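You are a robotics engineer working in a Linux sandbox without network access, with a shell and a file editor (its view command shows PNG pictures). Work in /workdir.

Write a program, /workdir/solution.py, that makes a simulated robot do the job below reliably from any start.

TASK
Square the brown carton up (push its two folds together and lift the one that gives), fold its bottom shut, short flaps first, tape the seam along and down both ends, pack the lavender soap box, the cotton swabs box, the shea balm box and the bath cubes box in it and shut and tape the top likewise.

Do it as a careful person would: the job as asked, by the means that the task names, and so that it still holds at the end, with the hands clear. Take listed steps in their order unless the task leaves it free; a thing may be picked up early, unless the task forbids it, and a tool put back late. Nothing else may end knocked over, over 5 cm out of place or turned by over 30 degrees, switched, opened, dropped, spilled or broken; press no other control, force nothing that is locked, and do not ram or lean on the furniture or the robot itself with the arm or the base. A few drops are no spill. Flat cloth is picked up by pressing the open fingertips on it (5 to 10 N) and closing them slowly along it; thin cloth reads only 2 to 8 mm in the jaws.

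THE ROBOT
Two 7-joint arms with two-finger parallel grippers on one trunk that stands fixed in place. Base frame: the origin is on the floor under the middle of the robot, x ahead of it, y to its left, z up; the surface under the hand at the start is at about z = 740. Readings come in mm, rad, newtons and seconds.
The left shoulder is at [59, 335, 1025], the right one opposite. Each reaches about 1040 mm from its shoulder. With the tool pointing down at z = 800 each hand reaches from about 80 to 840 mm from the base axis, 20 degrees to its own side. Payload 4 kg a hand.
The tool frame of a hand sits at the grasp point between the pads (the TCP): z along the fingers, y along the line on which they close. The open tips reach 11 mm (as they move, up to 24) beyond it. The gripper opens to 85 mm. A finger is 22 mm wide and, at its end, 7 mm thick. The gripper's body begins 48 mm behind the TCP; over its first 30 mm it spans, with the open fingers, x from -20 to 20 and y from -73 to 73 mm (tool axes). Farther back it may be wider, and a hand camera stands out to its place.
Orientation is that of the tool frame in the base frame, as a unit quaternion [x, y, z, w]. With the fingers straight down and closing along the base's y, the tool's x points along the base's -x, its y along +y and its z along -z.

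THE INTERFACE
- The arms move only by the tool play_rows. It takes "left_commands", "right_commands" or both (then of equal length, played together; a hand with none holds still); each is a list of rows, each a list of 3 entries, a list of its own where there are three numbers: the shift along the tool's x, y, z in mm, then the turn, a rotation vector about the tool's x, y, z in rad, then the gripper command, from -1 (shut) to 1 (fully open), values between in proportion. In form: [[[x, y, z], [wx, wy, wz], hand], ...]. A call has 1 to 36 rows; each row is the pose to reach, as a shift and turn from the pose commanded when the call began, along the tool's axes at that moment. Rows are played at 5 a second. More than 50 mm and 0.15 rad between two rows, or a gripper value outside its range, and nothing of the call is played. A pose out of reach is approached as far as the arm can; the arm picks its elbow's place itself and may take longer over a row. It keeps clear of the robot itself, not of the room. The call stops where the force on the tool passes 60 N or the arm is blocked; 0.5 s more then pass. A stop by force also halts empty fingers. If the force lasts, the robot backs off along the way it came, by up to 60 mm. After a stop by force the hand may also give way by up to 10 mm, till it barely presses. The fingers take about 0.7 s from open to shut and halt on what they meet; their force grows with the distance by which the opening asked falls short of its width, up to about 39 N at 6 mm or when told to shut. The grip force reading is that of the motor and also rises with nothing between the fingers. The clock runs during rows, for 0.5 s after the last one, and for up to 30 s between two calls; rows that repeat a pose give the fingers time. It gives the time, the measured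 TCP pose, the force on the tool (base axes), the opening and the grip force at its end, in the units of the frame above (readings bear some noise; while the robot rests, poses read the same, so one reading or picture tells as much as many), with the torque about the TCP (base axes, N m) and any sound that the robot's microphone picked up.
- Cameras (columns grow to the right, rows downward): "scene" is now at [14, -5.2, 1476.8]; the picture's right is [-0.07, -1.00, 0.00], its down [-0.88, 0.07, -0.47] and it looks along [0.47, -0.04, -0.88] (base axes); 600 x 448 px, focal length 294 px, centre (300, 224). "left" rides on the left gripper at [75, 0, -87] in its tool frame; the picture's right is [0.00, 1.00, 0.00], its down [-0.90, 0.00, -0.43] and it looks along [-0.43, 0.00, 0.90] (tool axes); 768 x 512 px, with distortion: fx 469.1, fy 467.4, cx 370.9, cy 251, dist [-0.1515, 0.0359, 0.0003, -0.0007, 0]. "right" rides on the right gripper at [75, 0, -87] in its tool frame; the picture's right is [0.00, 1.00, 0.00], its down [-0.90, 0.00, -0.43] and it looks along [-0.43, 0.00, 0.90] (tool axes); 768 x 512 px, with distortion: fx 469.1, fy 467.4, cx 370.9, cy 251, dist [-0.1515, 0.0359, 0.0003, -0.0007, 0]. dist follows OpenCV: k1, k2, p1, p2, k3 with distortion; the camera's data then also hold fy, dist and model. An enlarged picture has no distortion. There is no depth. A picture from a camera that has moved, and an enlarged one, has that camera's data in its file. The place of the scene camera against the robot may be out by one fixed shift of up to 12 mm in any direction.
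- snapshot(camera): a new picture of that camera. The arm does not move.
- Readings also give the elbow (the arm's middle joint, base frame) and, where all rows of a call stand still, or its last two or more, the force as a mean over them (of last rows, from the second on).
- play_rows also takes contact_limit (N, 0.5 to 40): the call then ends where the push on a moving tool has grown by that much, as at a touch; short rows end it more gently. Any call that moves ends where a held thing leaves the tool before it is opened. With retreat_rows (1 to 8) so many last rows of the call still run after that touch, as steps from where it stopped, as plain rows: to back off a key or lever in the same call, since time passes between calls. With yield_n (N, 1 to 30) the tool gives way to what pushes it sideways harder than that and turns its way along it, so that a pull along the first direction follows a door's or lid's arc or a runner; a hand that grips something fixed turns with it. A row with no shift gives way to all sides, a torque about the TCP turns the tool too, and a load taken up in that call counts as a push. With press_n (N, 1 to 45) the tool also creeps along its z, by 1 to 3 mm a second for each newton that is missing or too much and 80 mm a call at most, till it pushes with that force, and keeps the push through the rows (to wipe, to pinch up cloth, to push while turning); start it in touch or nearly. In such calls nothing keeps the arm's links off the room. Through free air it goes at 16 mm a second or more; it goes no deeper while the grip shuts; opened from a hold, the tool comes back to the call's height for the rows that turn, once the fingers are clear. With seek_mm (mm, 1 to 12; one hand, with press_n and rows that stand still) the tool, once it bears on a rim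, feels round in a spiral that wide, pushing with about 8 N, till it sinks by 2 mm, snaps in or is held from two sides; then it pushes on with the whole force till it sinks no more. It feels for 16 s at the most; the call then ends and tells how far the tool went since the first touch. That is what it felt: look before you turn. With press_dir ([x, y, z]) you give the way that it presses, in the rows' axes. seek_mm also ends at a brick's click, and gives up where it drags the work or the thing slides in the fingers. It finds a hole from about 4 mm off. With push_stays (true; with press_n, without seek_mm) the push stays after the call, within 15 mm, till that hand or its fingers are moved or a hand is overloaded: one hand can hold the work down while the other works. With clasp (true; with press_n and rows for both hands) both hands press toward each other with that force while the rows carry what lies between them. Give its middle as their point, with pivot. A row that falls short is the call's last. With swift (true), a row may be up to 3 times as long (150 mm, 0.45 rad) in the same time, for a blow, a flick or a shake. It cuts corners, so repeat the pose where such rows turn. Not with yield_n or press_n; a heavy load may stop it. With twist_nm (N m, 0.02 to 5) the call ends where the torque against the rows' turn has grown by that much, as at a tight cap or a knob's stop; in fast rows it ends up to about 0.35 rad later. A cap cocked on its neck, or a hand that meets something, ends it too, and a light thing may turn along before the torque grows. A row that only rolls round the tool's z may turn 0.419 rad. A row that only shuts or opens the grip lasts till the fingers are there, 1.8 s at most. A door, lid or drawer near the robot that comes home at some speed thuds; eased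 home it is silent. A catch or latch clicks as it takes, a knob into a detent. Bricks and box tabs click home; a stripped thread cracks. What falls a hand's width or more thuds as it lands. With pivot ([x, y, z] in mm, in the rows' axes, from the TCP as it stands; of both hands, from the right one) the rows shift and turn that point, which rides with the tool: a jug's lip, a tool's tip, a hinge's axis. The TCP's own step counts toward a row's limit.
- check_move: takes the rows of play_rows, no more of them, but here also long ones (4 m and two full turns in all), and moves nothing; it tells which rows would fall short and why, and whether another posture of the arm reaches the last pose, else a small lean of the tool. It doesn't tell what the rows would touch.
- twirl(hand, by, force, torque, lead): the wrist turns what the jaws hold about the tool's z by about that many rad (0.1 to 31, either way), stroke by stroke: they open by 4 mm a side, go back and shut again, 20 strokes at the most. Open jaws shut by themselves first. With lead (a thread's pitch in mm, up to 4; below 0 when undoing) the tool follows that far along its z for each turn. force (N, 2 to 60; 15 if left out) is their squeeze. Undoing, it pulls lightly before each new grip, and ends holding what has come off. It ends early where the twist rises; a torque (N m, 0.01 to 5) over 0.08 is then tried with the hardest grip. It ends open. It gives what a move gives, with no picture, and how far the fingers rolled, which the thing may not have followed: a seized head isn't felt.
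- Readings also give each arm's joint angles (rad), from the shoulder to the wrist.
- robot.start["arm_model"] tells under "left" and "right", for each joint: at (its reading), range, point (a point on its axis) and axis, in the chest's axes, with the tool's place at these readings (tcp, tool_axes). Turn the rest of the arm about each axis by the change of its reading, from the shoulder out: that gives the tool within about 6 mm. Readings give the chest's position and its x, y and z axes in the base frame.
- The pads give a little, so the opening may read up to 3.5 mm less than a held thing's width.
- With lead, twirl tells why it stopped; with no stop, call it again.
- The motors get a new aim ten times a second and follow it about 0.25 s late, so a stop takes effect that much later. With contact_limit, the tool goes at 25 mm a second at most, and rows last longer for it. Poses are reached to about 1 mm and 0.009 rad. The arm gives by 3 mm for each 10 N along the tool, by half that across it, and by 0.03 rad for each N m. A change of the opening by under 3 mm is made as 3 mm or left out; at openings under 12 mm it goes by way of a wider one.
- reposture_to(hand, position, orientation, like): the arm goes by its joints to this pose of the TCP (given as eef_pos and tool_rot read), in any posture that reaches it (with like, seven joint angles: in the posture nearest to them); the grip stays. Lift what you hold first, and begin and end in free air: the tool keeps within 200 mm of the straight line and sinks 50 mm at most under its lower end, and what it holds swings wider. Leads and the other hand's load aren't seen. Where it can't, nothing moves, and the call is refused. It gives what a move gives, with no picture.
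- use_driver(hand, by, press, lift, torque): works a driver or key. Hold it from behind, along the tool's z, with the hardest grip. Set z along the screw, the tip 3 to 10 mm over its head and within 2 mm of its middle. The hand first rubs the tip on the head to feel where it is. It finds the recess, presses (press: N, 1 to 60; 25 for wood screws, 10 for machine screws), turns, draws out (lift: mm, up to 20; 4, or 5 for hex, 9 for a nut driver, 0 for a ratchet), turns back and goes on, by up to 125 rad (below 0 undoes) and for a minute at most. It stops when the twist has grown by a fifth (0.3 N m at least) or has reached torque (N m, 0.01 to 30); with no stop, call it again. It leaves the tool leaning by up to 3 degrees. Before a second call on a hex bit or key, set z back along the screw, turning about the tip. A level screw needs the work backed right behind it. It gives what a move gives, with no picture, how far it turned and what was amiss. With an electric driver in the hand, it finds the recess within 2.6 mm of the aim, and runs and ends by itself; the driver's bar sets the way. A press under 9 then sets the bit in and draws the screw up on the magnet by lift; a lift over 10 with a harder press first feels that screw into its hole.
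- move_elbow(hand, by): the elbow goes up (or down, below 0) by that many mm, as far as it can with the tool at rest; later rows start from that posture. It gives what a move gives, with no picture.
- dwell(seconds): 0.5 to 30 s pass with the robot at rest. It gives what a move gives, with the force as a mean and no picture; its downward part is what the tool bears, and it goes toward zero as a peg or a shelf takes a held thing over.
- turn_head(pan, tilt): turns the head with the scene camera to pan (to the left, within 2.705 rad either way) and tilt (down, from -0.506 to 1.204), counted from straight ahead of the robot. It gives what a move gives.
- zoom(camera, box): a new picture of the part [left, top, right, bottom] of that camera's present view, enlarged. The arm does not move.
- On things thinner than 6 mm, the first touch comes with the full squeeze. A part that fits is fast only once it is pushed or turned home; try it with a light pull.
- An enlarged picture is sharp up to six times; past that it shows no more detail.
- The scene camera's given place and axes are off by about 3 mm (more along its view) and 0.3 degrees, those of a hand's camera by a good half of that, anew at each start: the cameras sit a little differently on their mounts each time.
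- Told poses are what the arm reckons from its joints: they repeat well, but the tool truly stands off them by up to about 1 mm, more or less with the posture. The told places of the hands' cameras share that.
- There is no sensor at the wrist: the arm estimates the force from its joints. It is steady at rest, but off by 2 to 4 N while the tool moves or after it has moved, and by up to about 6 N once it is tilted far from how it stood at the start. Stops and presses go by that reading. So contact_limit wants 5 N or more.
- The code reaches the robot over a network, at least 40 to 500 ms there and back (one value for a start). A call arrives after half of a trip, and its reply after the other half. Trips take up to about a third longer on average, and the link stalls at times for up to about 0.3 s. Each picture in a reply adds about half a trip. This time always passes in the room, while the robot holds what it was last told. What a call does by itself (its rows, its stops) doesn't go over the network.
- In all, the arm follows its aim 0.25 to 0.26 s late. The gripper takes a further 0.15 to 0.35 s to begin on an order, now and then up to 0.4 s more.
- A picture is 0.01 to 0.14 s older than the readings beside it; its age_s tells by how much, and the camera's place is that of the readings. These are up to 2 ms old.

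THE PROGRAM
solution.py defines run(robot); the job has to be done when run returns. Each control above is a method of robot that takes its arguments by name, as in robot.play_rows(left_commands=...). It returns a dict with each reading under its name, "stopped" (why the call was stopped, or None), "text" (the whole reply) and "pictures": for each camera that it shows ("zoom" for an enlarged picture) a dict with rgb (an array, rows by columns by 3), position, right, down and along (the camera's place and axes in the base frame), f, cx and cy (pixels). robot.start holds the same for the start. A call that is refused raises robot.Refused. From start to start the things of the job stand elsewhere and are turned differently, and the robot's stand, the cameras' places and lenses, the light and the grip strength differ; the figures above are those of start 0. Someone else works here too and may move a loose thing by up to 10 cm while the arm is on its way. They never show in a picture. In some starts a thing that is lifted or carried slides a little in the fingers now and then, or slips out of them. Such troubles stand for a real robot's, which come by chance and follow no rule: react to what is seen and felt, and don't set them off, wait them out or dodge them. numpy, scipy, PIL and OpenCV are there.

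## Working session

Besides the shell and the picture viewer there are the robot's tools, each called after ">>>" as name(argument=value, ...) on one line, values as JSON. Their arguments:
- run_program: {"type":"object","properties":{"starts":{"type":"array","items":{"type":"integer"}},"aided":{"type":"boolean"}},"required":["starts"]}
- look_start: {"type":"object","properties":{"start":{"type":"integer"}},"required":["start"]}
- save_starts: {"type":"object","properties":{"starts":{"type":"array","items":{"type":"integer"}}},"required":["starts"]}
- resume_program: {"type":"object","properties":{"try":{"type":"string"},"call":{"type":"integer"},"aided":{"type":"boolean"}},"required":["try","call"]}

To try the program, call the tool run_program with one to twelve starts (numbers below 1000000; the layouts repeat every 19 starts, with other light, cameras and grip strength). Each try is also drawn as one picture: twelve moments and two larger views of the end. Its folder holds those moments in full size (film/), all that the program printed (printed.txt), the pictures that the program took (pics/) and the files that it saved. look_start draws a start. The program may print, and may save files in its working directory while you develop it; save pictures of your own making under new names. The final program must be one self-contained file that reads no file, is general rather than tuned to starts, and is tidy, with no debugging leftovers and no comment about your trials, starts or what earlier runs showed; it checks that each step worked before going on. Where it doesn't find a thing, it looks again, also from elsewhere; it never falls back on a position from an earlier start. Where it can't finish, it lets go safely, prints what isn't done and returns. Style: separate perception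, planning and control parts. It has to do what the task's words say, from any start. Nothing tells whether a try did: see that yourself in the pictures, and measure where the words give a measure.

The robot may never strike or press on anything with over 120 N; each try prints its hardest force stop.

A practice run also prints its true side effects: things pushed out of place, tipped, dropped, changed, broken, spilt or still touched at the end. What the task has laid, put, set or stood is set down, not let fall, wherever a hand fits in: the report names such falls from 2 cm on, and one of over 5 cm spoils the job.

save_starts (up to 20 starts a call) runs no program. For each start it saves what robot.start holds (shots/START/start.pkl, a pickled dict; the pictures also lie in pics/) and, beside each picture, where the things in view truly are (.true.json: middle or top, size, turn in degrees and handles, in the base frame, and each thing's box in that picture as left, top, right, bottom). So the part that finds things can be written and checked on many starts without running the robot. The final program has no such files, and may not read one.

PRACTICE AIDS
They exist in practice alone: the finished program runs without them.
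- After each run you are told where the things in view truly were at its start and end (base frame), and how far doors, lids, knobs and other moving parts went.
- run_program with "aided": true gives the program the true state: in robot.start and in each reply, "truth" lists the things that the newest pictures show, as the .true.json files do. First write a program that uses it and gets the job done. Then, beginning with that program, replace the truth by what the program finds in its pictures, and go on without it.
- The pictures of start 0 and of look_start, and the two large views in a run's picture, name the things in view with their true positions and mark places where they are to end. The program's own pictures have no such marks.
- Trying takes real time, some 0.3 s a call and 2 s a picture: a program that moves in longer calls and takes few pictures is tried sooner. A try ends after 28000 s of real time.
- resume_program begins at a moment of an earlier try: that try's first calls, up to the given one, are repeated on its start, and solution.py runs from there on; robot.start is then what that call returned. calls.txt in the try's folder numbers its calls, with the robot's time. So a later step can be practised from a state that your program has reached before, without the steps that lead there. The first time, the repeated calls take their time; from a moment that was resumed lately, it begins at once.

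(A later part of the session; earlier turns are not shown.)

```bash
cd /workdir; cat dev/s/1_a_view.py dev/s/1_b_models.py; cat dev/p.py
```

```text
# ======================================================================================
# Perception: models of the things are fitted to the edges and colours of pictures
# ======================================================================================

def rise(x, start, end):
    return np.clip((x - start) / (end - start), 0, 1)


def smooth(image, sigma):
    return cv2.GaussianBlur(image, (0, 0), sigma)


class View:
    """A picture with its camera. The camera may be corrected by a shift; balls hide parts of the picture."""

    # Hue, how far it may be off, and the saturations at which the colour sets in and is sure.
    COLOURS = {
        "kraft": (30, 14, 0.12, 0.25), "red": (3, 13, 0.42, 0.55), "orange": (24, 13, 0.52, 0.66),
        "purple": (280, 50, 0.08, 0.2), "teal": (168, 45, 0.08, 0.2), "pink": (352, 24, 0.12, 0.22),
    }

    def __init__(self, picture, shift=np.zeros(3), balls=()):
        self.rgb = np.asarray(picture["rgb"], np.float32)[..., :3]
        self.position = np.array(picture["position"], float) + shift
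        self.axes = np.array([picture[name] for name in ("right", "down", "along")], float)
        self.focal = np.array([picture["f"], picture.get("fy", picture["f"])], float)
        self.centre = np.array([picture["cx"], picture["cy"]], float) - 0.5
        self.distortion = np.array(picture.get("dist", np.zeros(5)), float)
        self.size = np.array(self.rgb.shape[1::-1])
        self.clear = np.zeros(self.rgb.shape[:2], np.float32)
        self.clear[3:-3, 3:-3] = 1
        self._maps = {}
        for middle, radius in balls:
            self.hide_ball(middle, radius)

    def project(self, points):
        """Columns and rows of points; those behind or far beside the camera land outside the picture."""
        local = (points - self.position) @ self.axes.T
        flat = np.clip(local[..., :2] / np.maximum(local[..., 2:], 1.0), -1.5, 1.5)
        if self.distortion.any():
            k1, k2, p1, p2, k3 = self.distortion
            x, y = flat[..., 0], flat[..., 1]
            r2 = x * x + y * y
            gain = 1 + r2 * (k1 + r2 * (k2 + r2 * k3))
            flat = np.stack([x * gain + 2 * p1 * x * y + p2 * (r2 + 2 * x * x),
                             y * gain + p1 * (r2 + 2 * y * y) + 2 * p2 * x * y], -1)
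        return self.centre + self.focal * flat

    def scale(self, point):
        """Pixels for each mm at a point."""
        return self.focal[0] / max(30.0, (point - self.position) @ self.axes[2])

    def hide(self, points):
        """Leave the hull of these points out of all fits."""
        cv2.fillConvexPoly(self.clear, cv2.convexHull(np.int32(self.project(points))), 0)

    def hide_ball(self, middle, radius):
        ray = middle - self.position
        if ray @ self.axes[2] > radius:
            across = axes(ray, self.axes[0])
            self.hide(middle + radius * np.array([spin(Z, angle)[:, 0] for angle in range(0, 360, 30)]) @ across.T)

    def _edges(self):
        """How distinct the edge at each pixel is (0 to 1), times the cosine and sine of twice its direction."""
        red, green, blue = np.log(smooth(self.rgb, 0.8) + 12).transpose(2, 0, 1)
        channels = np.dstack([(red + green + blue) / 3, smooth(red - green, 0.7), smooth(blue - green, 0.7)])
        dx, dy = (cv2.Sobel(channels, cv2.CV_32F, *order, scale=1 / 8) for order in ((1, 0), (0, 1)))
        turned = np.dstack([np.sum(dy * dy - dx * dx, -1), -2 * np.sum(dx * dy, -1)])
        strength = np.sqrt(np.linalg.norm(turned, axis=-1))
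        around = smooth(strength, 3.5)
        peak = cv2.dilate(strength, np.ones((5, 5)))
        grain = max(0.004, 2 * np.median(strength))
        distinct = np.maximum(strength - 0.8 * around, 0) / (np.maximum(peak - 0.8 * around, 0) + grain)
        return turned * (distinct / (strength ** 2 + 1e-12))[..., None]

    def _colour(self, name):
        """How well each pixel has the colour (0 to 1)."""
        hue, saturation, value = cv2.split(cv2.cvtColor(smooth(self.rgb, 1.0) / 255, cv2.COLOR_RGB2HSV))
        if name == "black":
            return rise(value, 0.36, 0.24)
        if name in ("grey", "paper"):
            wood = np.median(saturation[self._colour("kraft") > 0.9])
            return rise(saturation / wood, *((0.65, 0.45) if name == "grey" else (0.85, 0.65))) * rise(value, 0.2, 0.3)
        middle, spread, faint, sure = self.COLOURS[name]
        return rise(np.abs(wrap(hue - middle)), spread, 0.7 * spread) * rise(saturation, faint, sure) * rise(value, 0.08, 0.16)

    def _map(self, name, blur):
        """Edges or a colour, blurred by about so many pixels; the last channel tells where the picture is clear."""
        level = int(np.clip(np.round(2 * np.log2(max(blur, 0.5))), -2, 10))
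        if name not in self._maps:
            found = self._edges() if name == "edges" else self._colour(name)[..., None]
            self._maps[name] = np.float32(np.dstack([found * self.clear[..., None], self.clear]))
        if (name, level) not in self._maps:
            image = smooth(self._maps[name], 2 ** (level / 2))
            if name == "edges":
                image[..., :2] *= np.hypot(1, 2 ** (level / 2) / 1.6)
                image[..., :2] /= np.maximum(1, np.linalg.norm(image[..., :2], axis=-1, keepdims=True))
            self._maps[name, level] = image
        return self._maps[name, level]

    def sample(self, name, points, blur=0.0):
        """A map at rows of points."""
        return cv2.remap(self._map(name, blur), np.float32(self.project(points)), None, cv2.INTER_LINEAR)

    def edge_match(self, points, ahead, blur):
        """How well an edge runs from each point toward the one ahead (-1 to 1), and whether the point is clear."""
        step = self.project(ahead) - self.project(points)
        x, y = step[..., 0], step[..., 1]
        found = self.sample("edges", points, blur)
        return (found[..., 0] * (x * x - y * y) + found[..., 1] * 2 * x * y) / (x * x + y * y + 1e-9), found[..., 2]


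@dataclass(frozen=True, eq=False)
class Slab:
    """A cuboid: a corner, its axes as columns, and its size along them."""
    corner: np.ndarray
    axes: np.ndarray
    size: tuple

    def at(self, shares):
        return self.corner + (np.array(shares, float) * self.size) @ self.axes.T

    def placed(self, origin, frame):
        return Slab(origin + frame @ self.corner, frame @ self.axes, self.size)

    def corners(self):
        return self.at(list(itertools.product((0, 1), repeat=3)))

    def sides(self):
        """The twelve edges, as pairs of corners in shares of the size."""
        return [(a, b) for a, b in itertools.combinations(itertools.product((0, 1), repeat=3), 2)
                if np.abs(np.subtract(a, b)).sum() == 1]

    def spots(self, step):
        """Points on all faces, clear of the edges."""
        counts = np.maximum(1, np.round(np.array(self.size) / step))
        shares = [(np.arange(count) + 0.5) / count for count in counts]
        faces = [itertools.product(*shares[:i], (0, 1), *shares[i + 1:]) for i in range(3)]
        return self.at([share for face in faces for share in face])

    def hides(self, eye, points):
        start = (eye - self.corner) @ self.axes
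        way = (points - eye) @ self.axes + 1e-9
        low, high = (0.3 - start) / way, (np.array(self.size) - 0.3 - start) / way
        enter, leave = np.minimum(low, high).max(-1), np.maximum(low, high).min(-1)
        return (enter < leave) & (enter < 1) & (leave > 0)


def line(a, b, step):
    """Edge points from a to b, each with a point 1 mm further on."""
    count = int(np.linalg.norm(b - a) / step + 0.5)
    points = a + ((np.arange(count) + 0.5) / max(count, 1))[:, None] * (b - a)
    return np.stack([points, points + unit(b - a)], 1)


def circle(middle, radius, step):
    """Edge points round a level circle."""
    angles = np.linspace(0, 2 * np.pi, int(2 * np.pi * radius / step), endpoint=False)[:, None] + [0, 1 / radius]
    return middle + radius * np.stack([np.cos(angles), np.sin(angles), 0 * angles], -1)


@dataclass(frozen=True, eq=False)
class Model:
    """A thing in its own frame: points on its edges, coloured spots, and the slabs that may hide them."""
    edges: np.ndarray
    spots: dict
    slabs: list

    def seen_from(self, eye, screens=()):
        def seen(points):
            hidden = np.zeros(len(points), bool)
            for slab in [*self.slabs, *screens]:
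                hidden |= slab.hides(eye, points)
            return ~hidden
        return Model(self.edges[seen(self.edges[:, 0])], {name: spots[seen(spots)] for name, spots in self.spots.items()}, [])


@dataclass(frozen=True, eq=False)
class Fit:
    """Three numbers that place a model, the evidence for it, and how well its visible edges and spots match (0 to 1)."""
    values: np.ndarray
    score: float
    edges: float
    colour: float
    seen: float

    @property
    def place(self):
        return Place(*map(float, self.values))


def on_table(values):
    """Origins and frames for rows of (x, y, yaw)."""
    return np.c_[values[:, :2], np.full(len(values), TABLE)], Rotation.from_rotvec(np.radians(values[:, 2:]) * Z).as_matrix()


class Fitter:
    """Searches for the three numbers that put a model on its picture; `placing` makes origins and frames of them."""

    EDGE_BAR, COLOUR_BAR = 0.2, 0.5     # what a visible point has to match to count in favour
    FINEST = 0.3

    def __init__(self, views, placing=on_table, screens=()):
        self.views, self.placing, self.screens = views, placing, screens

    def _visible(self, model, values):
        (origin,), (frame,) = self.placing(values[None])
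        screens = [slab.placed(-frame.T @ origin, frame.T) for slab in self.screens]
        return [model.seen_from(frame.T @ (view.position - origin), screens) for view in self.views]

    def _sums(self, parts, values, step):
        """For each row of values: the summed match and count of the edge points, then of the spots."""
        origins, frames = self.placing(values)
        origins, frames, thin = origins[:, None], frames.transpose(0, 2, 1), int(np.clip(step / 3, 1, 3))
        sums = np.zeros((4, len(values)))
        for view, part in zip(self.views, parts):
            blur = 0.5 * step * view.scale(origins.mean((0, 1)))
            if len(part.edges):
                points, ahead = (part.edges[::thin, i] @ frames + origins for i in (0, 1))
                sums[:2] += thin * np.sum(view.edge_match(points, ahead, blur), -1)
            for name, spots in part.spots.items():
                if len(spots):
                    sums[2:] += view.sample(name, spots @ frames + origins, blur).sum(1).T
        return sums

    def _best(self, parts, values, step, count=1):
        """The best rows of values that are not each other's neighbours."""
        sums = np.hstack([self._sums(parts, values[i:i + 1500], step) for i in range(0, len(values), 1500)])
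        scores = sums[0] - self.EDGE_BAR * sums[1] + sums[2] - self.COLOUR_BAR * sums[3]
        fits = []
        for _ in range(count):
            i = scores.argmax()
            fits.append(Fit(values[i], scores[i], sums[0, i] / (sums[1, i] + 1), sums[2, i] / (sums[3, i] + 0.01), sums[1, i]))
            scores = np.where(np.linalg.norm(values - values[i], axis=1) < 2.5 * step, -np.inf, scores)
        return fits

    def rate(self, model, values, step=FINEST):
        values = np.array(values, float)
        return self._best(self._visible(model, values), values[None], step)[0]

    def refine(self, model, values, steps, finest=FINEST):
        """Climb from the values with ever shorter steps; the first of the steps is in mm."""
        values, steps = np.array(values, float), np.array(steps, float)
        around = np.array(list(itertools.product((0, -1, 1), repeat=3)))
        parts = self._visible(model, values)
        while True:
            for _ in range(4):
                fit, = self._best(parts, values + around * steps, steps[0])
                values, before = fit.values, values
                if np.array_equal(values, before):
                    break
            if steps[0] <= finest:
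                return self.rate(model, values, finest)
            steps /= 2

    def search(self, model, values, spans, steps, tries=5):
        """The best fit within the spans on either side of the values."""
        values, steps = np.array(values, float), np.array(steps, float)
        ranges = [step * np.arange(-round(span / step), round(span / step) + 1) for span, step in zip(spans, steps)]
        starts = []
        for turns in np.array_split(ranges[2], 1 + int(np.ptp(ranges[2]) / 45)):
            grid = values + np.array(list(itertools.product(*ranges[:2], turns)))
            starts += self._best(self._visible(model, grid.mean(0)), grid, steps[0], tries)
        starts = [fit.values for fit in sorted(starts, key=lambda fit: -fit.score)[:tries]] + [values]
        best = max((self.refine(model, start, steps / 2, finest=1.3) for start in starts), key=lambda fit: fit.score)
        return self.refine(model, best.values, steps / steps[0])


FLAP_INSET = 3.5        # a flap is this much shorter than its wall at each side


@lru_cache(maxsize=256)
def carton_model(shape):
    """Four walls round an axis, with a flap at each end."""
    if shape.stand in ("tube", "lying"):
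        side = 2 * HALF_SHORT * (cos(shape.wall) * X + sin(shape.wall) * Z)
        first, axis = -HALF_LONG * X + BOARD * Z, -Y
        ends = ((90.0 * (shape.stand == "lying"),) * 3, (0.0, 0.0, 0.0))
    else:
        side = 2 * HALF_SHORT * Y
        first, axis = -HALF_LONG * X - side / 2 + (shape.rim - WALL / 2) * Z, Z
        ends = ((90.0 * (shape.stand == "upright"),) * 3, shape.flaps)
    corners = [first, first + 2 * HALF_LONG * X, first + 2 * HALF_LONG * X + side, first + side]
    slabs, edges = [], []

    def add(slab, skipped):
        slabs.append(slab)
        edges.extend(line(*slab.at(pair), 12) for pair in slab.sides() if not (pair[0][1] == pair[1][1] in skipped))

    for i, (a, b) in enumerate(zip(corners, corners[1:] + corners[:1])):
        along, length = unit(b - a), np.linalg.norm(b - a)
        out, half = np.cross(along, axis), WALL / 2 - SHORT_DROP * (i % 2)
        angles = [flaps[(0, 2, 1, 2)[i]] for flaps in ends]
        add(Slab(a - half * axis, np.column_stack([along, axis, out]), (length, 2 * half, BOARD)),
            [end for end in (0, 1) if angles[end] < 15])
        for up, angle in zip((-axis, axis), angles):
            frame = np.column_stack([along, cos(angle) * up - sin(angle) * out, cos(angle) * out + sin(angle) * up])
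            add(Slab(a + half * up + FLAP_INSET * along, frame, (length - 2 * FLAP_INSET, FLAP, BOARD)),
                [0] * (angle < 15) + [1] * (angle > 88))
    return Model(np.concatenate(edges), {}, slabs)
"""offline perception helpers"""
import os,sys,pickle,glob,time
os.environ['OMP_NUM_THREADS']=os.environ['OPENBLAS_NUM_THREADS']='1'
src=''.join(open(f'/workdir/dev/s/{f}').read() for f in sorted(os.listdir('/workdir/dev/s')) if f.endswith('.py'))
open('/tmp/prog.py','w').write(src); exec(compile(src,'/tmp/prog.py','exec'))
_h=open('/workdir/dev/h.py').read(); exec(_h[_h.index('def true_carton'):_h.index('class TruthSight')]); exec(_h[_h.index('KINDS = '):_h.index('def run(')])
sys.path.insert(0,'/workdir/dev'); from sh import shots,montage
cv2.setNumThreads(1); np.set_printoptions(precision=1,suppress=True,linewidth=200)
LAY=pickle.load(open('/workdir/dev/layouts.pkl','rb')); START=pickle.load(open('/workdir/shots/0/start.pkl','rb'))
def V(p): return np.array([p.x,p.y,p.yaw])
def draw(view,model,origin,frame,k=1,col=(0,255,0),im=None):
    if im is None: im=cv2.resize(np.uint8(view.rgb),None,fx=k,fy=k,interpolation=cv2.INTER_CUBIC)
    m=model.seen_from(frame.T@(view.position-origin))
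    for p in (view.project(m.edges[:,0]@frame.T+origin)+.5)*k-.5: cv2.circle(im,tuple(np.int32(np.round(p*8))),8,col,-1,cv2.LINE_AA,3)
    for n,s in m.spots.items():
        for p in (view.project(s@frame.T+origin)+.5)*k-.5: cv2.circle(im,tuple(np.int32(np.round(p*8))),10,(0,0,255),-1,cv2.LINE_AA,3)
    return im
```

```bash
cd /workdir; cat dev/s/2_plan.py
```

```text
# ======================================================================================
# Planning: hand poses for each manoeuvre, and where on the table to do them
# ======================================================================================

FOLD_GAP = 68.0             # the fingers' spread on the flat carton and on its end walls
CLASP_HALF = 108.0          # a clasp aims this far from the middle, so that it squeezes gently
CLASP_TILT, TURN_TILT = 50.0, 12.0
HOLD_SIDE = 33.0            # the hand on the short flaps leaves this room for the first long flap
START_LEAN, FIRST_LEAN, TOP_LEAN, END_LEAN, CUT_LEAN = 10.0, 15.0, 20.0, 54.0, 34.0
START_DEPTH, END_DEPTH, CUT_DEPTH = 60.0, 74.0, 56.0
WALL_ROLL = OUT_LONG + ROLLER_RADIUS            # the roller's middle as it touches an end wall

# Places of the roller's middle as (along the seam, above the top, lean of the gun).
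APPROACH = ((-72, 82, FIRST_LEAN), (-80, 42, FIRST_LEAN), (-OUT_LONG, 27, FIRST_LEAN),
            (-WALL_ROLL - 6, 18, FIRST_LEAN), (-WALL_ROLL - 13, 0, FIRST_LEAN), (-WALL_ROLL - 13, -START_DEPTH, START_LEAN))
STRIP = ((-WALL_ROLL, -START_DEPTH, START_LEAN), (-HALF_LONG, 12, FIRST_LEAN), (HALF_LONG, 12, TOP_LEAN),
         (WALL_ROLL, 0, END_LEAN), (WALL_ROLL, -END_DEPTH, END_LEAN), (WALL_ROLL + 20, -CUT_DEPTH, CUT_LEAN))
STACK_OFFSET, GRIP_DEPTH = 49.0, 18.0
CARRY_HEIGHT = TABLE + RIM_UPRIGHT + FLAP + 65      # of the TCP with a box in the hand

# The carton's section about the clasped point as (away from the robot, up), before each quarter turn.
QUARTER_TURNS = {
    "tube": ((-FLAT_HALF, FLAT_HALF), (-OUT_SHORT, OUT_SHORT)),
    "inverted": ((-OUT_SHORT, OUT_SHORT), (-FLAT_HALF, WALL / 2 + BOARD)),
    "lying": ((-FLAT_HALF + 12, WALL / 2 + BOARD + 12), (-OUT_SHORT, OUT_SHORT)),
}


def slide_poses(flat, height):
    """Both hands on top of the flat carton."""
    return (Pose.touching(flat.at(FLAT_LEFT + 40, 0, height), axes(-Z, flat.u), 0.0),
            Pose.touching(flat.at(FLAT_RIGHT - 40, 0, height), axes(-Z, flat.u), 0.0))


def left_fold_pose(flat, tilt, push):
    """The left fingers against the fold that stays on the table."""
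    spot = flat.at(FLAT_LEFT + push, 0, 0.6 + 2 * PAD_HALF * sin(tilt) + 4 * ramp(tilt, 10, 30))
    return Pose.touching(spot, leaning(-flat.u, tilt, -flat.u), FOLD_GAP, x=-PAD_HALF)


def right_fold_pose(flat, angle, push=0.0, press=0.0, hooked=False):
    """The right fingers on the fold that rises, with the end walls at this angle to the table.

    The near finger keeps to the wall; on the way up the far one swings over the top to press on it.
    """
    u, w = flat.u, flat.w
    dip, swing = (1.0, 1.0) if hooked else (ramp(angle, 45, 62), ramp(angle, 60, 82))
    closing = cos(13 * dip) * (u * sin(55 * swing) - w * cos(55 * swing)) - sin(13 * dip) * Z
    fingers = unit(-Z + closing * closing[2])
    side = np.cross(closing, fingers)
    R = axes(fingers, side * np.sign(side @ (u + w)))
    short = 2 * HALF_SHORT
    height = short * sin(angle) - 4 * ramp(angle, 10, 30) - press
    along = HALF_LONG + short * cos(angle) + BOARD * sin(angle)
    if angle > 80:
        along -= max(0.0, BOARD + short * sin(angle) - height) * cos(angle) / sin(angle)
    spot = flat.at(along - push, -FOLD_GAP / 2, height) - FOLD_GAP / 2 * closing
    return Pose.touching(spot, R, FOLD_GAP, x=-PAD_HALF)


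def clasp_poses(middle, u, half, tilt, pitch=0.0):
    """Both hands against the end walls, leaning out by tilt and toward the robot by pitch."""
    up = cos(pitch) * Z - sin(pitch) * np.cross(Z, u)
    poses = []
    for out in (-u, u):
        R = axes(-sin(tilt) * out - cos(tilt) * up, -cos(tilt) * out + sin(tilt) * up)
        poses.append(Pose.touching(middle + half * out, R, FOLD_GAP, x=PAD_HALF))
    return tuple(poses)


def clasp_middle(carton, shape):
    """The place under the point about which the carton is tipped."""
    return carton.shifted(HALF_SHORT * cos(shape.wall) * (shape.stand == "tube"), -12.0 * (shape.stand == "lying"))


def clasp_height(section, turned):
    """How high the clasped point is while the carton, turned by this angle, just touches the table."""
    return max(a * sin(turned) - b * cos(turned) for a, b in itertools.product(*section))


def pinch_pose(carton, rim, gap):
    """A hand astride the far long flap."""
    return Pose(carton.at(0, HALF_SHORT + BOARD / 2, rim + FLAP - 18), axes(-Z, -carton.u), gap)


def flap_point(hinge, out, angle, radius):
    """A point on the outer face of a flap that is folded in by this angle."""
    return hinge + radius * (cos(angle) * Z - sin(angle) * out) + BOARD * (cos(angle) * out + sin(angle) * Z)


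def short_flap_poses(carton, rim, left_angle, right_angle, back=0.0):
    """The shut left hand behind its short flap, and the open right hand astride the other one."""
    u, height, tilt = carton.u, rim - SHORT_DROP, 20 + 25 * ramp(left_angle, 10, 45)
    hinge = carton.at(-HALF_LONG - back, HOLD_SIDE - 9, height)
    radius, edge = (56.0, -PAD_HALF) if left_angle <= 90 - tilt else (56.0 - 2 * PAD_HALF, PAD_HALF)
    R = spin(u, 12) @ leaning(-u, tilt, -u)
    left = Pose.touching(flap_point(hinge, -u, left_angle, radius), R, 0.0, x=edge)
    hinge = carton.at(HALF_LONG + back, HOLD_SIDE, height)
    spot = flap_point(hinge, u, right_angle, 62.0 + 5.5 * ramp(right_angle, 60, 90))
    right = Pose.touching(spot - FULL_GAP / 2 * u, axes(-Z, carton.w), FULL_GAP)
    return left, right


def long_flap_pose(carton, rim, side, angle, press=0.0, lead=0.0):
    """The fingertips on the top edge of the long flap on this side; lead takes them toward its hinge.

    The camera is toward the far side for both hands, so the left hand leans more as it nears the right one.
    """
    out = side * carton.w
    tilt = 35.0 if side > 0 else 28 + 20 * ramp(angle, 0, 40)
    hinge, R = carton.at(0, side * HALF_SHORT, rim), leaning(out, tilt, carton.w)
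    if angle <= 90 - tilt:
        spot, edge = flap_point(hinge, out, angle, FLAP), -lead
    else:
        spot, edge = flap_point(hinge, out, angle, FLAP - PAD_HALF - lead), PAD_HALF
    return Pose.touching(spot - press * Z, R, FULL_GAP / 2, x=side * edge)


def seam_hold_pose(carton, rim, press):
    """The left hand astride the seam, near the end that is taped last."""
    R = leaning(carton.u, 8, carton.u)
    return Pose.touching(carton.at(62, 0, rim + BOARD - press), R, 72.0, x=PAD_HALF)


def side_hold_pose(carton, rim, press):
    """The left hand on the near long flap, out of the gun's way."""
    R = leaning(-carton.w, 43, carton.w)
    return Pose.touching(carton.at(0, -58, rim + BOARD - press), R, 72.0, x=-PAD_HALF)


@dataclass(frozen=True, eq=False)
class GunHold:
    """How the right hand holds the gun: the TCP and the tool's axes in the gun's frame."""
    p: np.ndarray
    R: np.ndarray

    @staticmethod
    def tilted(tilt):
        return GunHold(GUN_GRIP, leaning(-X, tilt, X))

    def hand(self, origin, frame, gap=0.0):
        """The hand's pose for the gun at this origin with these axes."""
        return Pose(origin + frame @ self.p, frame @ self.R, gap)

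    def gun(self, pose):
        """The gun's origin and axes for the hand at this pose."""
        frame = pose.R @ self.R.T
        return pose.p - frame @ self.p, frame

    def lying(self, gun, gap):
        return self.hand(gun.at(0, 0, GUN_PLANE), gun.frame, gap)

    def rolling(self, carton, rim, along, above, lean):
        """The roller's middle in the seam's plane, with the gun leaning from upright toward the last end."""
        frame = axes(carton.w, -cos(lean) * Z - sin(lean) * carton.u)
        return self.hand(carton.at(along, 0, rim + BOARD + above) - frame @ GUN_ROLLER, frame)

    def balls(self, pose):
        """The gun's bulk as (middle, radius), for the hand at this pose."""
        origin, frame = self.gun(pose)
        return [(origin + frame @ GUN_BUTT, 20), (origin + frame @ GUN_HUB, ROLL_RADIUS + 3)]

    def start_balls(self, carton, rim):
        """Where the gun is while the left hand holds the seam."""
        return [ball for where in (APPROACH[0], APPROACH[-1], (-78, 6, FIRST_LEAN))
                for ball in self.balls(self.rolling(carton, rim, *where))]

    def secure(self):
        """Whether the handle is still well between the pads, at a tilt that the arm can work with."""
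        along, _, up = self.p - GUN_GRIP
        return -25 < along < 14 and up < 12 and -0.2 < self.R[0, 2] < sin(48)

    def roller(self, pose):
        origin, frame = self.gun(pose)
        return origin + frame @ GUN_ROLLER


def stack_pose(carton, end, base, size):
    """The left hand with a box at rest in this end of the carton, on a base of this height."""
    spot = carton.at(end * (STACK_OFFSET - 6), 0, FLOOR + base + size[2] - GRIP_DEPTH)
    return Pose.touching(spot, axes(-Z, -end * carton.u), size[0])


def box_pose(box, flip):
    """The open left hand astride a box; flip chooses the camera's side."""
    spot = box.place.at(0, flip * 6, box.base + box.size[2] - GRIP_DEPTH)
    return Pose.touching(spot, axes(-Z, flip * box.place.w), box.size[0]).opened(min(FULL_GAP, box.size[0] + 22))


def outline(u0, u1, w0, w1, step=25.0):
    """Points round a rectangle, as (u, w)."""
    us, ws = (np.linspace(a, b, 2 + int((b - a) / step)) for a, b in ((u0, u1), (w0, w1)))
    return np.array([(u, w) for u in us for w in (w0, w1)] + [(u, w) for u in (u0, u1) for w in ws])


class SitePlanner:
    """Chooses places where the carton fits and both arms have room. Margins are in rad, or mm / 150."""

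    SWIVELS = np.arange(0.0, 91.0, 10.0)
    CHEST_FRONT, CHEST_TOP = 170.0, 897.0

    def __init__(self, models, table):
        self.models, self.table = models, table
        self.sites = np.array([(x, y, 0.0) for x in range(320, 600, 10) for y in range(-340, -30, 10)])

    def margins(self, hand, pose, sites, load=(), avoid=()):
        """The margin of a pose that is shifted to each site, for each swivel of the elbow.

        The balls of `load` ride with the hand; the forearm keeps off those of `avoid`.
        """
        arm = self.models[hand]
        p, (side, _, along) = pose.p + sites, pose.R.T
        wrists = p - arm.hand * along
        elbows = arm.elbows(wrists, self.SWIVELS)
        span = np.linalg.norm(wrists - arm.shoulder, axis=1)
        bend = (span ** 2 - arm.upper ** 2 - arm.fore ** 2) / (2 * arm.upper * arm.fore)
        elbow_joint = np.arccos(np.clip(bend, -1, 1))
        wrist_joint = np.arccos(np.clip((wrists[:, None] - elbows) @ along / arm.fore, -1, 1))
        joints = np.minimum(arm.high[3] - elbow_joint + 0.1, elbow_joint - 0.25 - np.maximum(0, bend - 1))
        joints = np.minimum(joints[:, None], np.minimum(arm.high[5] - wrist_joint, wrist_joint - 0.15))
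        room = elbows[..., 2] - (TABLE + 200)
        balls = [(p, 25), (p - 60 * along, 60), (p - 97 * along + 80 * side, 22), (p - 130 * along, 42)]
        balls += [(point + sites, radius) for point, radius in load]
        for point, radius in balls:
            room = np.minimum(room, line_distance(point[:, None], arm.shoulder, elbows) - ARM_RADIUS - radius)
        for point, radius in avoid:
            room = np.minimum(room, line_distance((point + sites)[:, None], elbows, wrists[:, None]) - ARM_RADIUS - radius)
        for point, radius in balls + [(p - 220 * along, 42), (wrists, ARM_RADIUS)]:
            chest = np.hypot(np.maximum(0, point[:, 0] - self.CHEST_FRONT), np.maximum(0, point[:, 2] - self.CHEST_TOP))
            post = line_distance(point, arm.shoulder, arm.shoulder - 130 * Z) - 50
            free = np.minimum(np.minimum(chest, post), self.table.leaflet_distance(point) - 10)
            room = np.minimum(room, free[:, None] - radius)
        return np.minimum(joints, room / 150)

    def floor_margin(self, yaw, points, sites, spare):
        """The margin of an outline to the things on the table; negative where it has less than `spare`."""
        spots = sites[:, None, :2] + points @ Place(0, 0, yaw).frame[:2, :2].T
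        return (self.table.clearance(spots).min(1) - spare) / 60

    def edge_margin(self, yaw, sites):
        """How well the middle of each wall stands inside the table's edge."""
        walls = np.array([(-OUT_LONG, 0), (OUT_LONG, 0), (0, -OUT_SHORT), (0, OUT_SHORT)])
        return (self.table.inside(sites[:, None, :2] + walls @ Place(0, 0, yaw).frame[:2, :2].T).min(1) - 10) / 120

    def turning_site(self, near, flat):
        """Where to tip the carton over, and the hands' pitch at the start; if flat, it is also opened there."""
        footprint = [outline(-185, 185, -FLAT_HALF, FLAT_HALF)]
        if flat:
            footprint = [outline(-OUT_LONG, FLAT_RIGHT, -FLAT_HALF, FLAT_HALF),
                         outline(FLAT_LEFT - 34, FLAT_RIGHT + 32, -45, 45)]
        best = (-np.inf,)
        for yaw, pitch in itertools.product((-102, -96, -90, -84, -78), (40, 30, 20)):
            origin = Place(0, 0, yaw)
            score = np.minimum(self.floor_margin(yaw, np.vstack(footprint), self.sites, 2),
                               self.edge_margin(yaw, self.sites))
            poses = [clasp_poses(origin.at(0, 0, height), origin.u, half, CLASP_TILT, pitch - turned)
                     for height, turned in ((OUT_SHORT, 0), (FLAT_HALF, 0), (FLAT_HALF, 90), (70, 90))
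                     for half in (CLASP_HALF, 135)]
            if flat:
                poses += [(left_fold_pose(origin, 30, 0), right_fold_pose(origin, angle)) for angle in (2, 96, 140)]
            for pair in poses:
                for hand, pose in zip(HANDS, pair):
                    score = np.minimum(score, self.margins(hand, pose, self.sites).max(1))
            away = np.hypot(self.sites[:, 0] - near.x, self.sites[:, 1] - near.y)
            score = np.minimum(score, 0.3) - away / 6000 - abs(yaw + 90) / 600 + pitch / 1500
            i = score.argmax()
            best = max(best, (score[i], *self.sites[i, :2], yaw, pitch))
        if best[0] < -0.1:
            raise Trouble("there is no room on the table to turn the carton over")
        return Place(*best[1:4]), best[4]

    def gun_hold(self, gun):
        """The most tilted hold, up to 25 degrees, in which the right arm reaches the gun."""
        for tilt in (25, 20, 15, 10, 5):
            hold = GunHold.tilted(tilt)
            if self.margins("right", hold.lying(gun, 0), np.zeros((1, 3))).max() > 0.13:
                return hold
        return GunHold.tilted(0)

    def viewing_pose(self, carton, rim):
        """The left hand with its camera looking down on the open carton from its left."""
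        return Pose(carton.at(0, 0, rim + FLAP + 80) + 150 * Y, leaning(Y, 15, Y), FULL_GAP)

    def end_viewing_pose(self, hand, carton, rim):
        """A hand with its camera on the end wall on its side."""
        out = -self.models[hand].side * carton.u
        options = []
        for turn, across, tilt in itertools.product((0, 30, -30, 60, -60), (0, -40, 40), (10, 0)):
            side = spin(Z, turn) @ out
            R = leaning(side, tilt, side)
            pose = Pose(carton.at(0, across, rim + 170) + (OUT_LONG + 100) * out - R @ HAND_CAMERA, R, FULL_GAP)
            margin = min(self.margins(hand, pose, np.zeros((1, 3))).max(), 0.35)
            options.append((margin - abs(turn) / 600 - abs(across) / 800 + tilt / 500, pose))
        return max(options, key=lambda option: option[0])[1]

    def gun_rest(self, gun, hold):
        """The hand's pose for laying the gun down; where that tilt is out of reach, the table turns it in the fingers."""
        rest = hold.lying(gun, 0)
        while rest.R[:, 2] @ gun.u > 0.05 and self.margins("right", rest, np.zeros((1, 3))).max() < 0.1:
            rest = replace(rest, R=spin(gun.w, 3) @ rest.R)
        return rest

    def taping_margin(self, origin, hold, sites, rim):
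        """The margin of both arms along the whole strip, each with its elbow at its best place."""
        right = [hold.rolling(origin, rim, *where) for where in APPROACH + STRIP]
        right = [self.margins("right", pose, sites, load=hold.balls(pose)) for pose in right]
        left = [self.margins("left", seam_hold_pose(origin, rim, press), sites, avoid=hold.start_balls(origin, rim))
                for press in (0, -65)]
        return np.minimum(np.min(left, 0).max(1), np.min(right, 0).max(1))

    def taping_site(self, hold, rim):
        """Where to shut and tape the carton, and to pack it if it stands upright."""
        best = (-np.inf,)
        for yaw in range(-170, -124, 5):
            origin = Place(0, 0, yaw)
            score = np.minimum(self.floor_margin(yaw, outline(-OUT_LONG, OUT_LONG, -OUT_SHORT, OUT_SHORT), self.sites, 8),
                               self.edge_margin(yaw, self.sites))
            sites = self.sites[score > -0.1]
            score = np.minimum(score[score > -0.1], self.taping_margin(origin, hold, sites, rim))
            poses = [(hand, pose.moved(lift * Z)) for angle, lift in ((0, 40), (45, 0), (90, 0))
                     for hand, pose in zip(HANDS, short_flap_poses(origin, rim, angle, angle, back=lift / 2))]
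            poses += [(hand, long_flap_pose(origin, rim, side, angle).moved(lift * Z))
                      for hand, side in zip(HANDS, (-1, 1)) for angle, lift in ((0, 30), (90, 0))]
            poses += [("left", side_hold_pose(origin, rim, 0))]
            if rim == RIM_UPRIGHT:
                poses += [("left", stack_pose(origin, end, 185, (50, 80, 40))) for end in (-1, 1)]
            for hand, pose in poses:
                score = np.minimum(score, self.margins(hand, pose, sites).max(1))
            if len(sites):
                i = score.argmax()
                best = max(best, (score[i], *sites[i, :2], yaw))
        if best[0] < -0.05:
            raise Trouble("there is no room on the table to tape the carton")
        return Place(*best[1:])

    def slide_path(self, start, goal):
        """Places by which the flat carton gets to the goal with the most room."""
        points = outline(FLAT_LEFT, FLAT_RIGHT, -FLAT_HALF, FLAT_HALF)
        middle = (FLAT_LEFT + FLAT_RIGHT) / 2
        a, b = start.shifted(middle), goal.shifted(middle)
        best = None
        for turned, dx, dy in itertools.product((0.5, 0.15, 0.85), (0, -25, -50), (0, -25, 25)):
            half = a.toward(b, 0.5)
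            via = Place(half.x + dx, half.y + dy, a.toward(b, turned).yaw)
            path = [p.toward(q, f).shifted(-middle) for p, q in ((a, via), (via, b)) for f in (0.25, 0.5, 0.75, 1)]
            room = [self.table.clearance(p.at()[:2] + points @ p.frame[:2, :2].T).min() for p in path]
            score = np.minimum(room, 25).sum() + 4 * min(min(room), 15) - np.hypot(dx, dy) / 10
            if best is None or score > best[0]:
                best = (score, path)
        return best[1]
```

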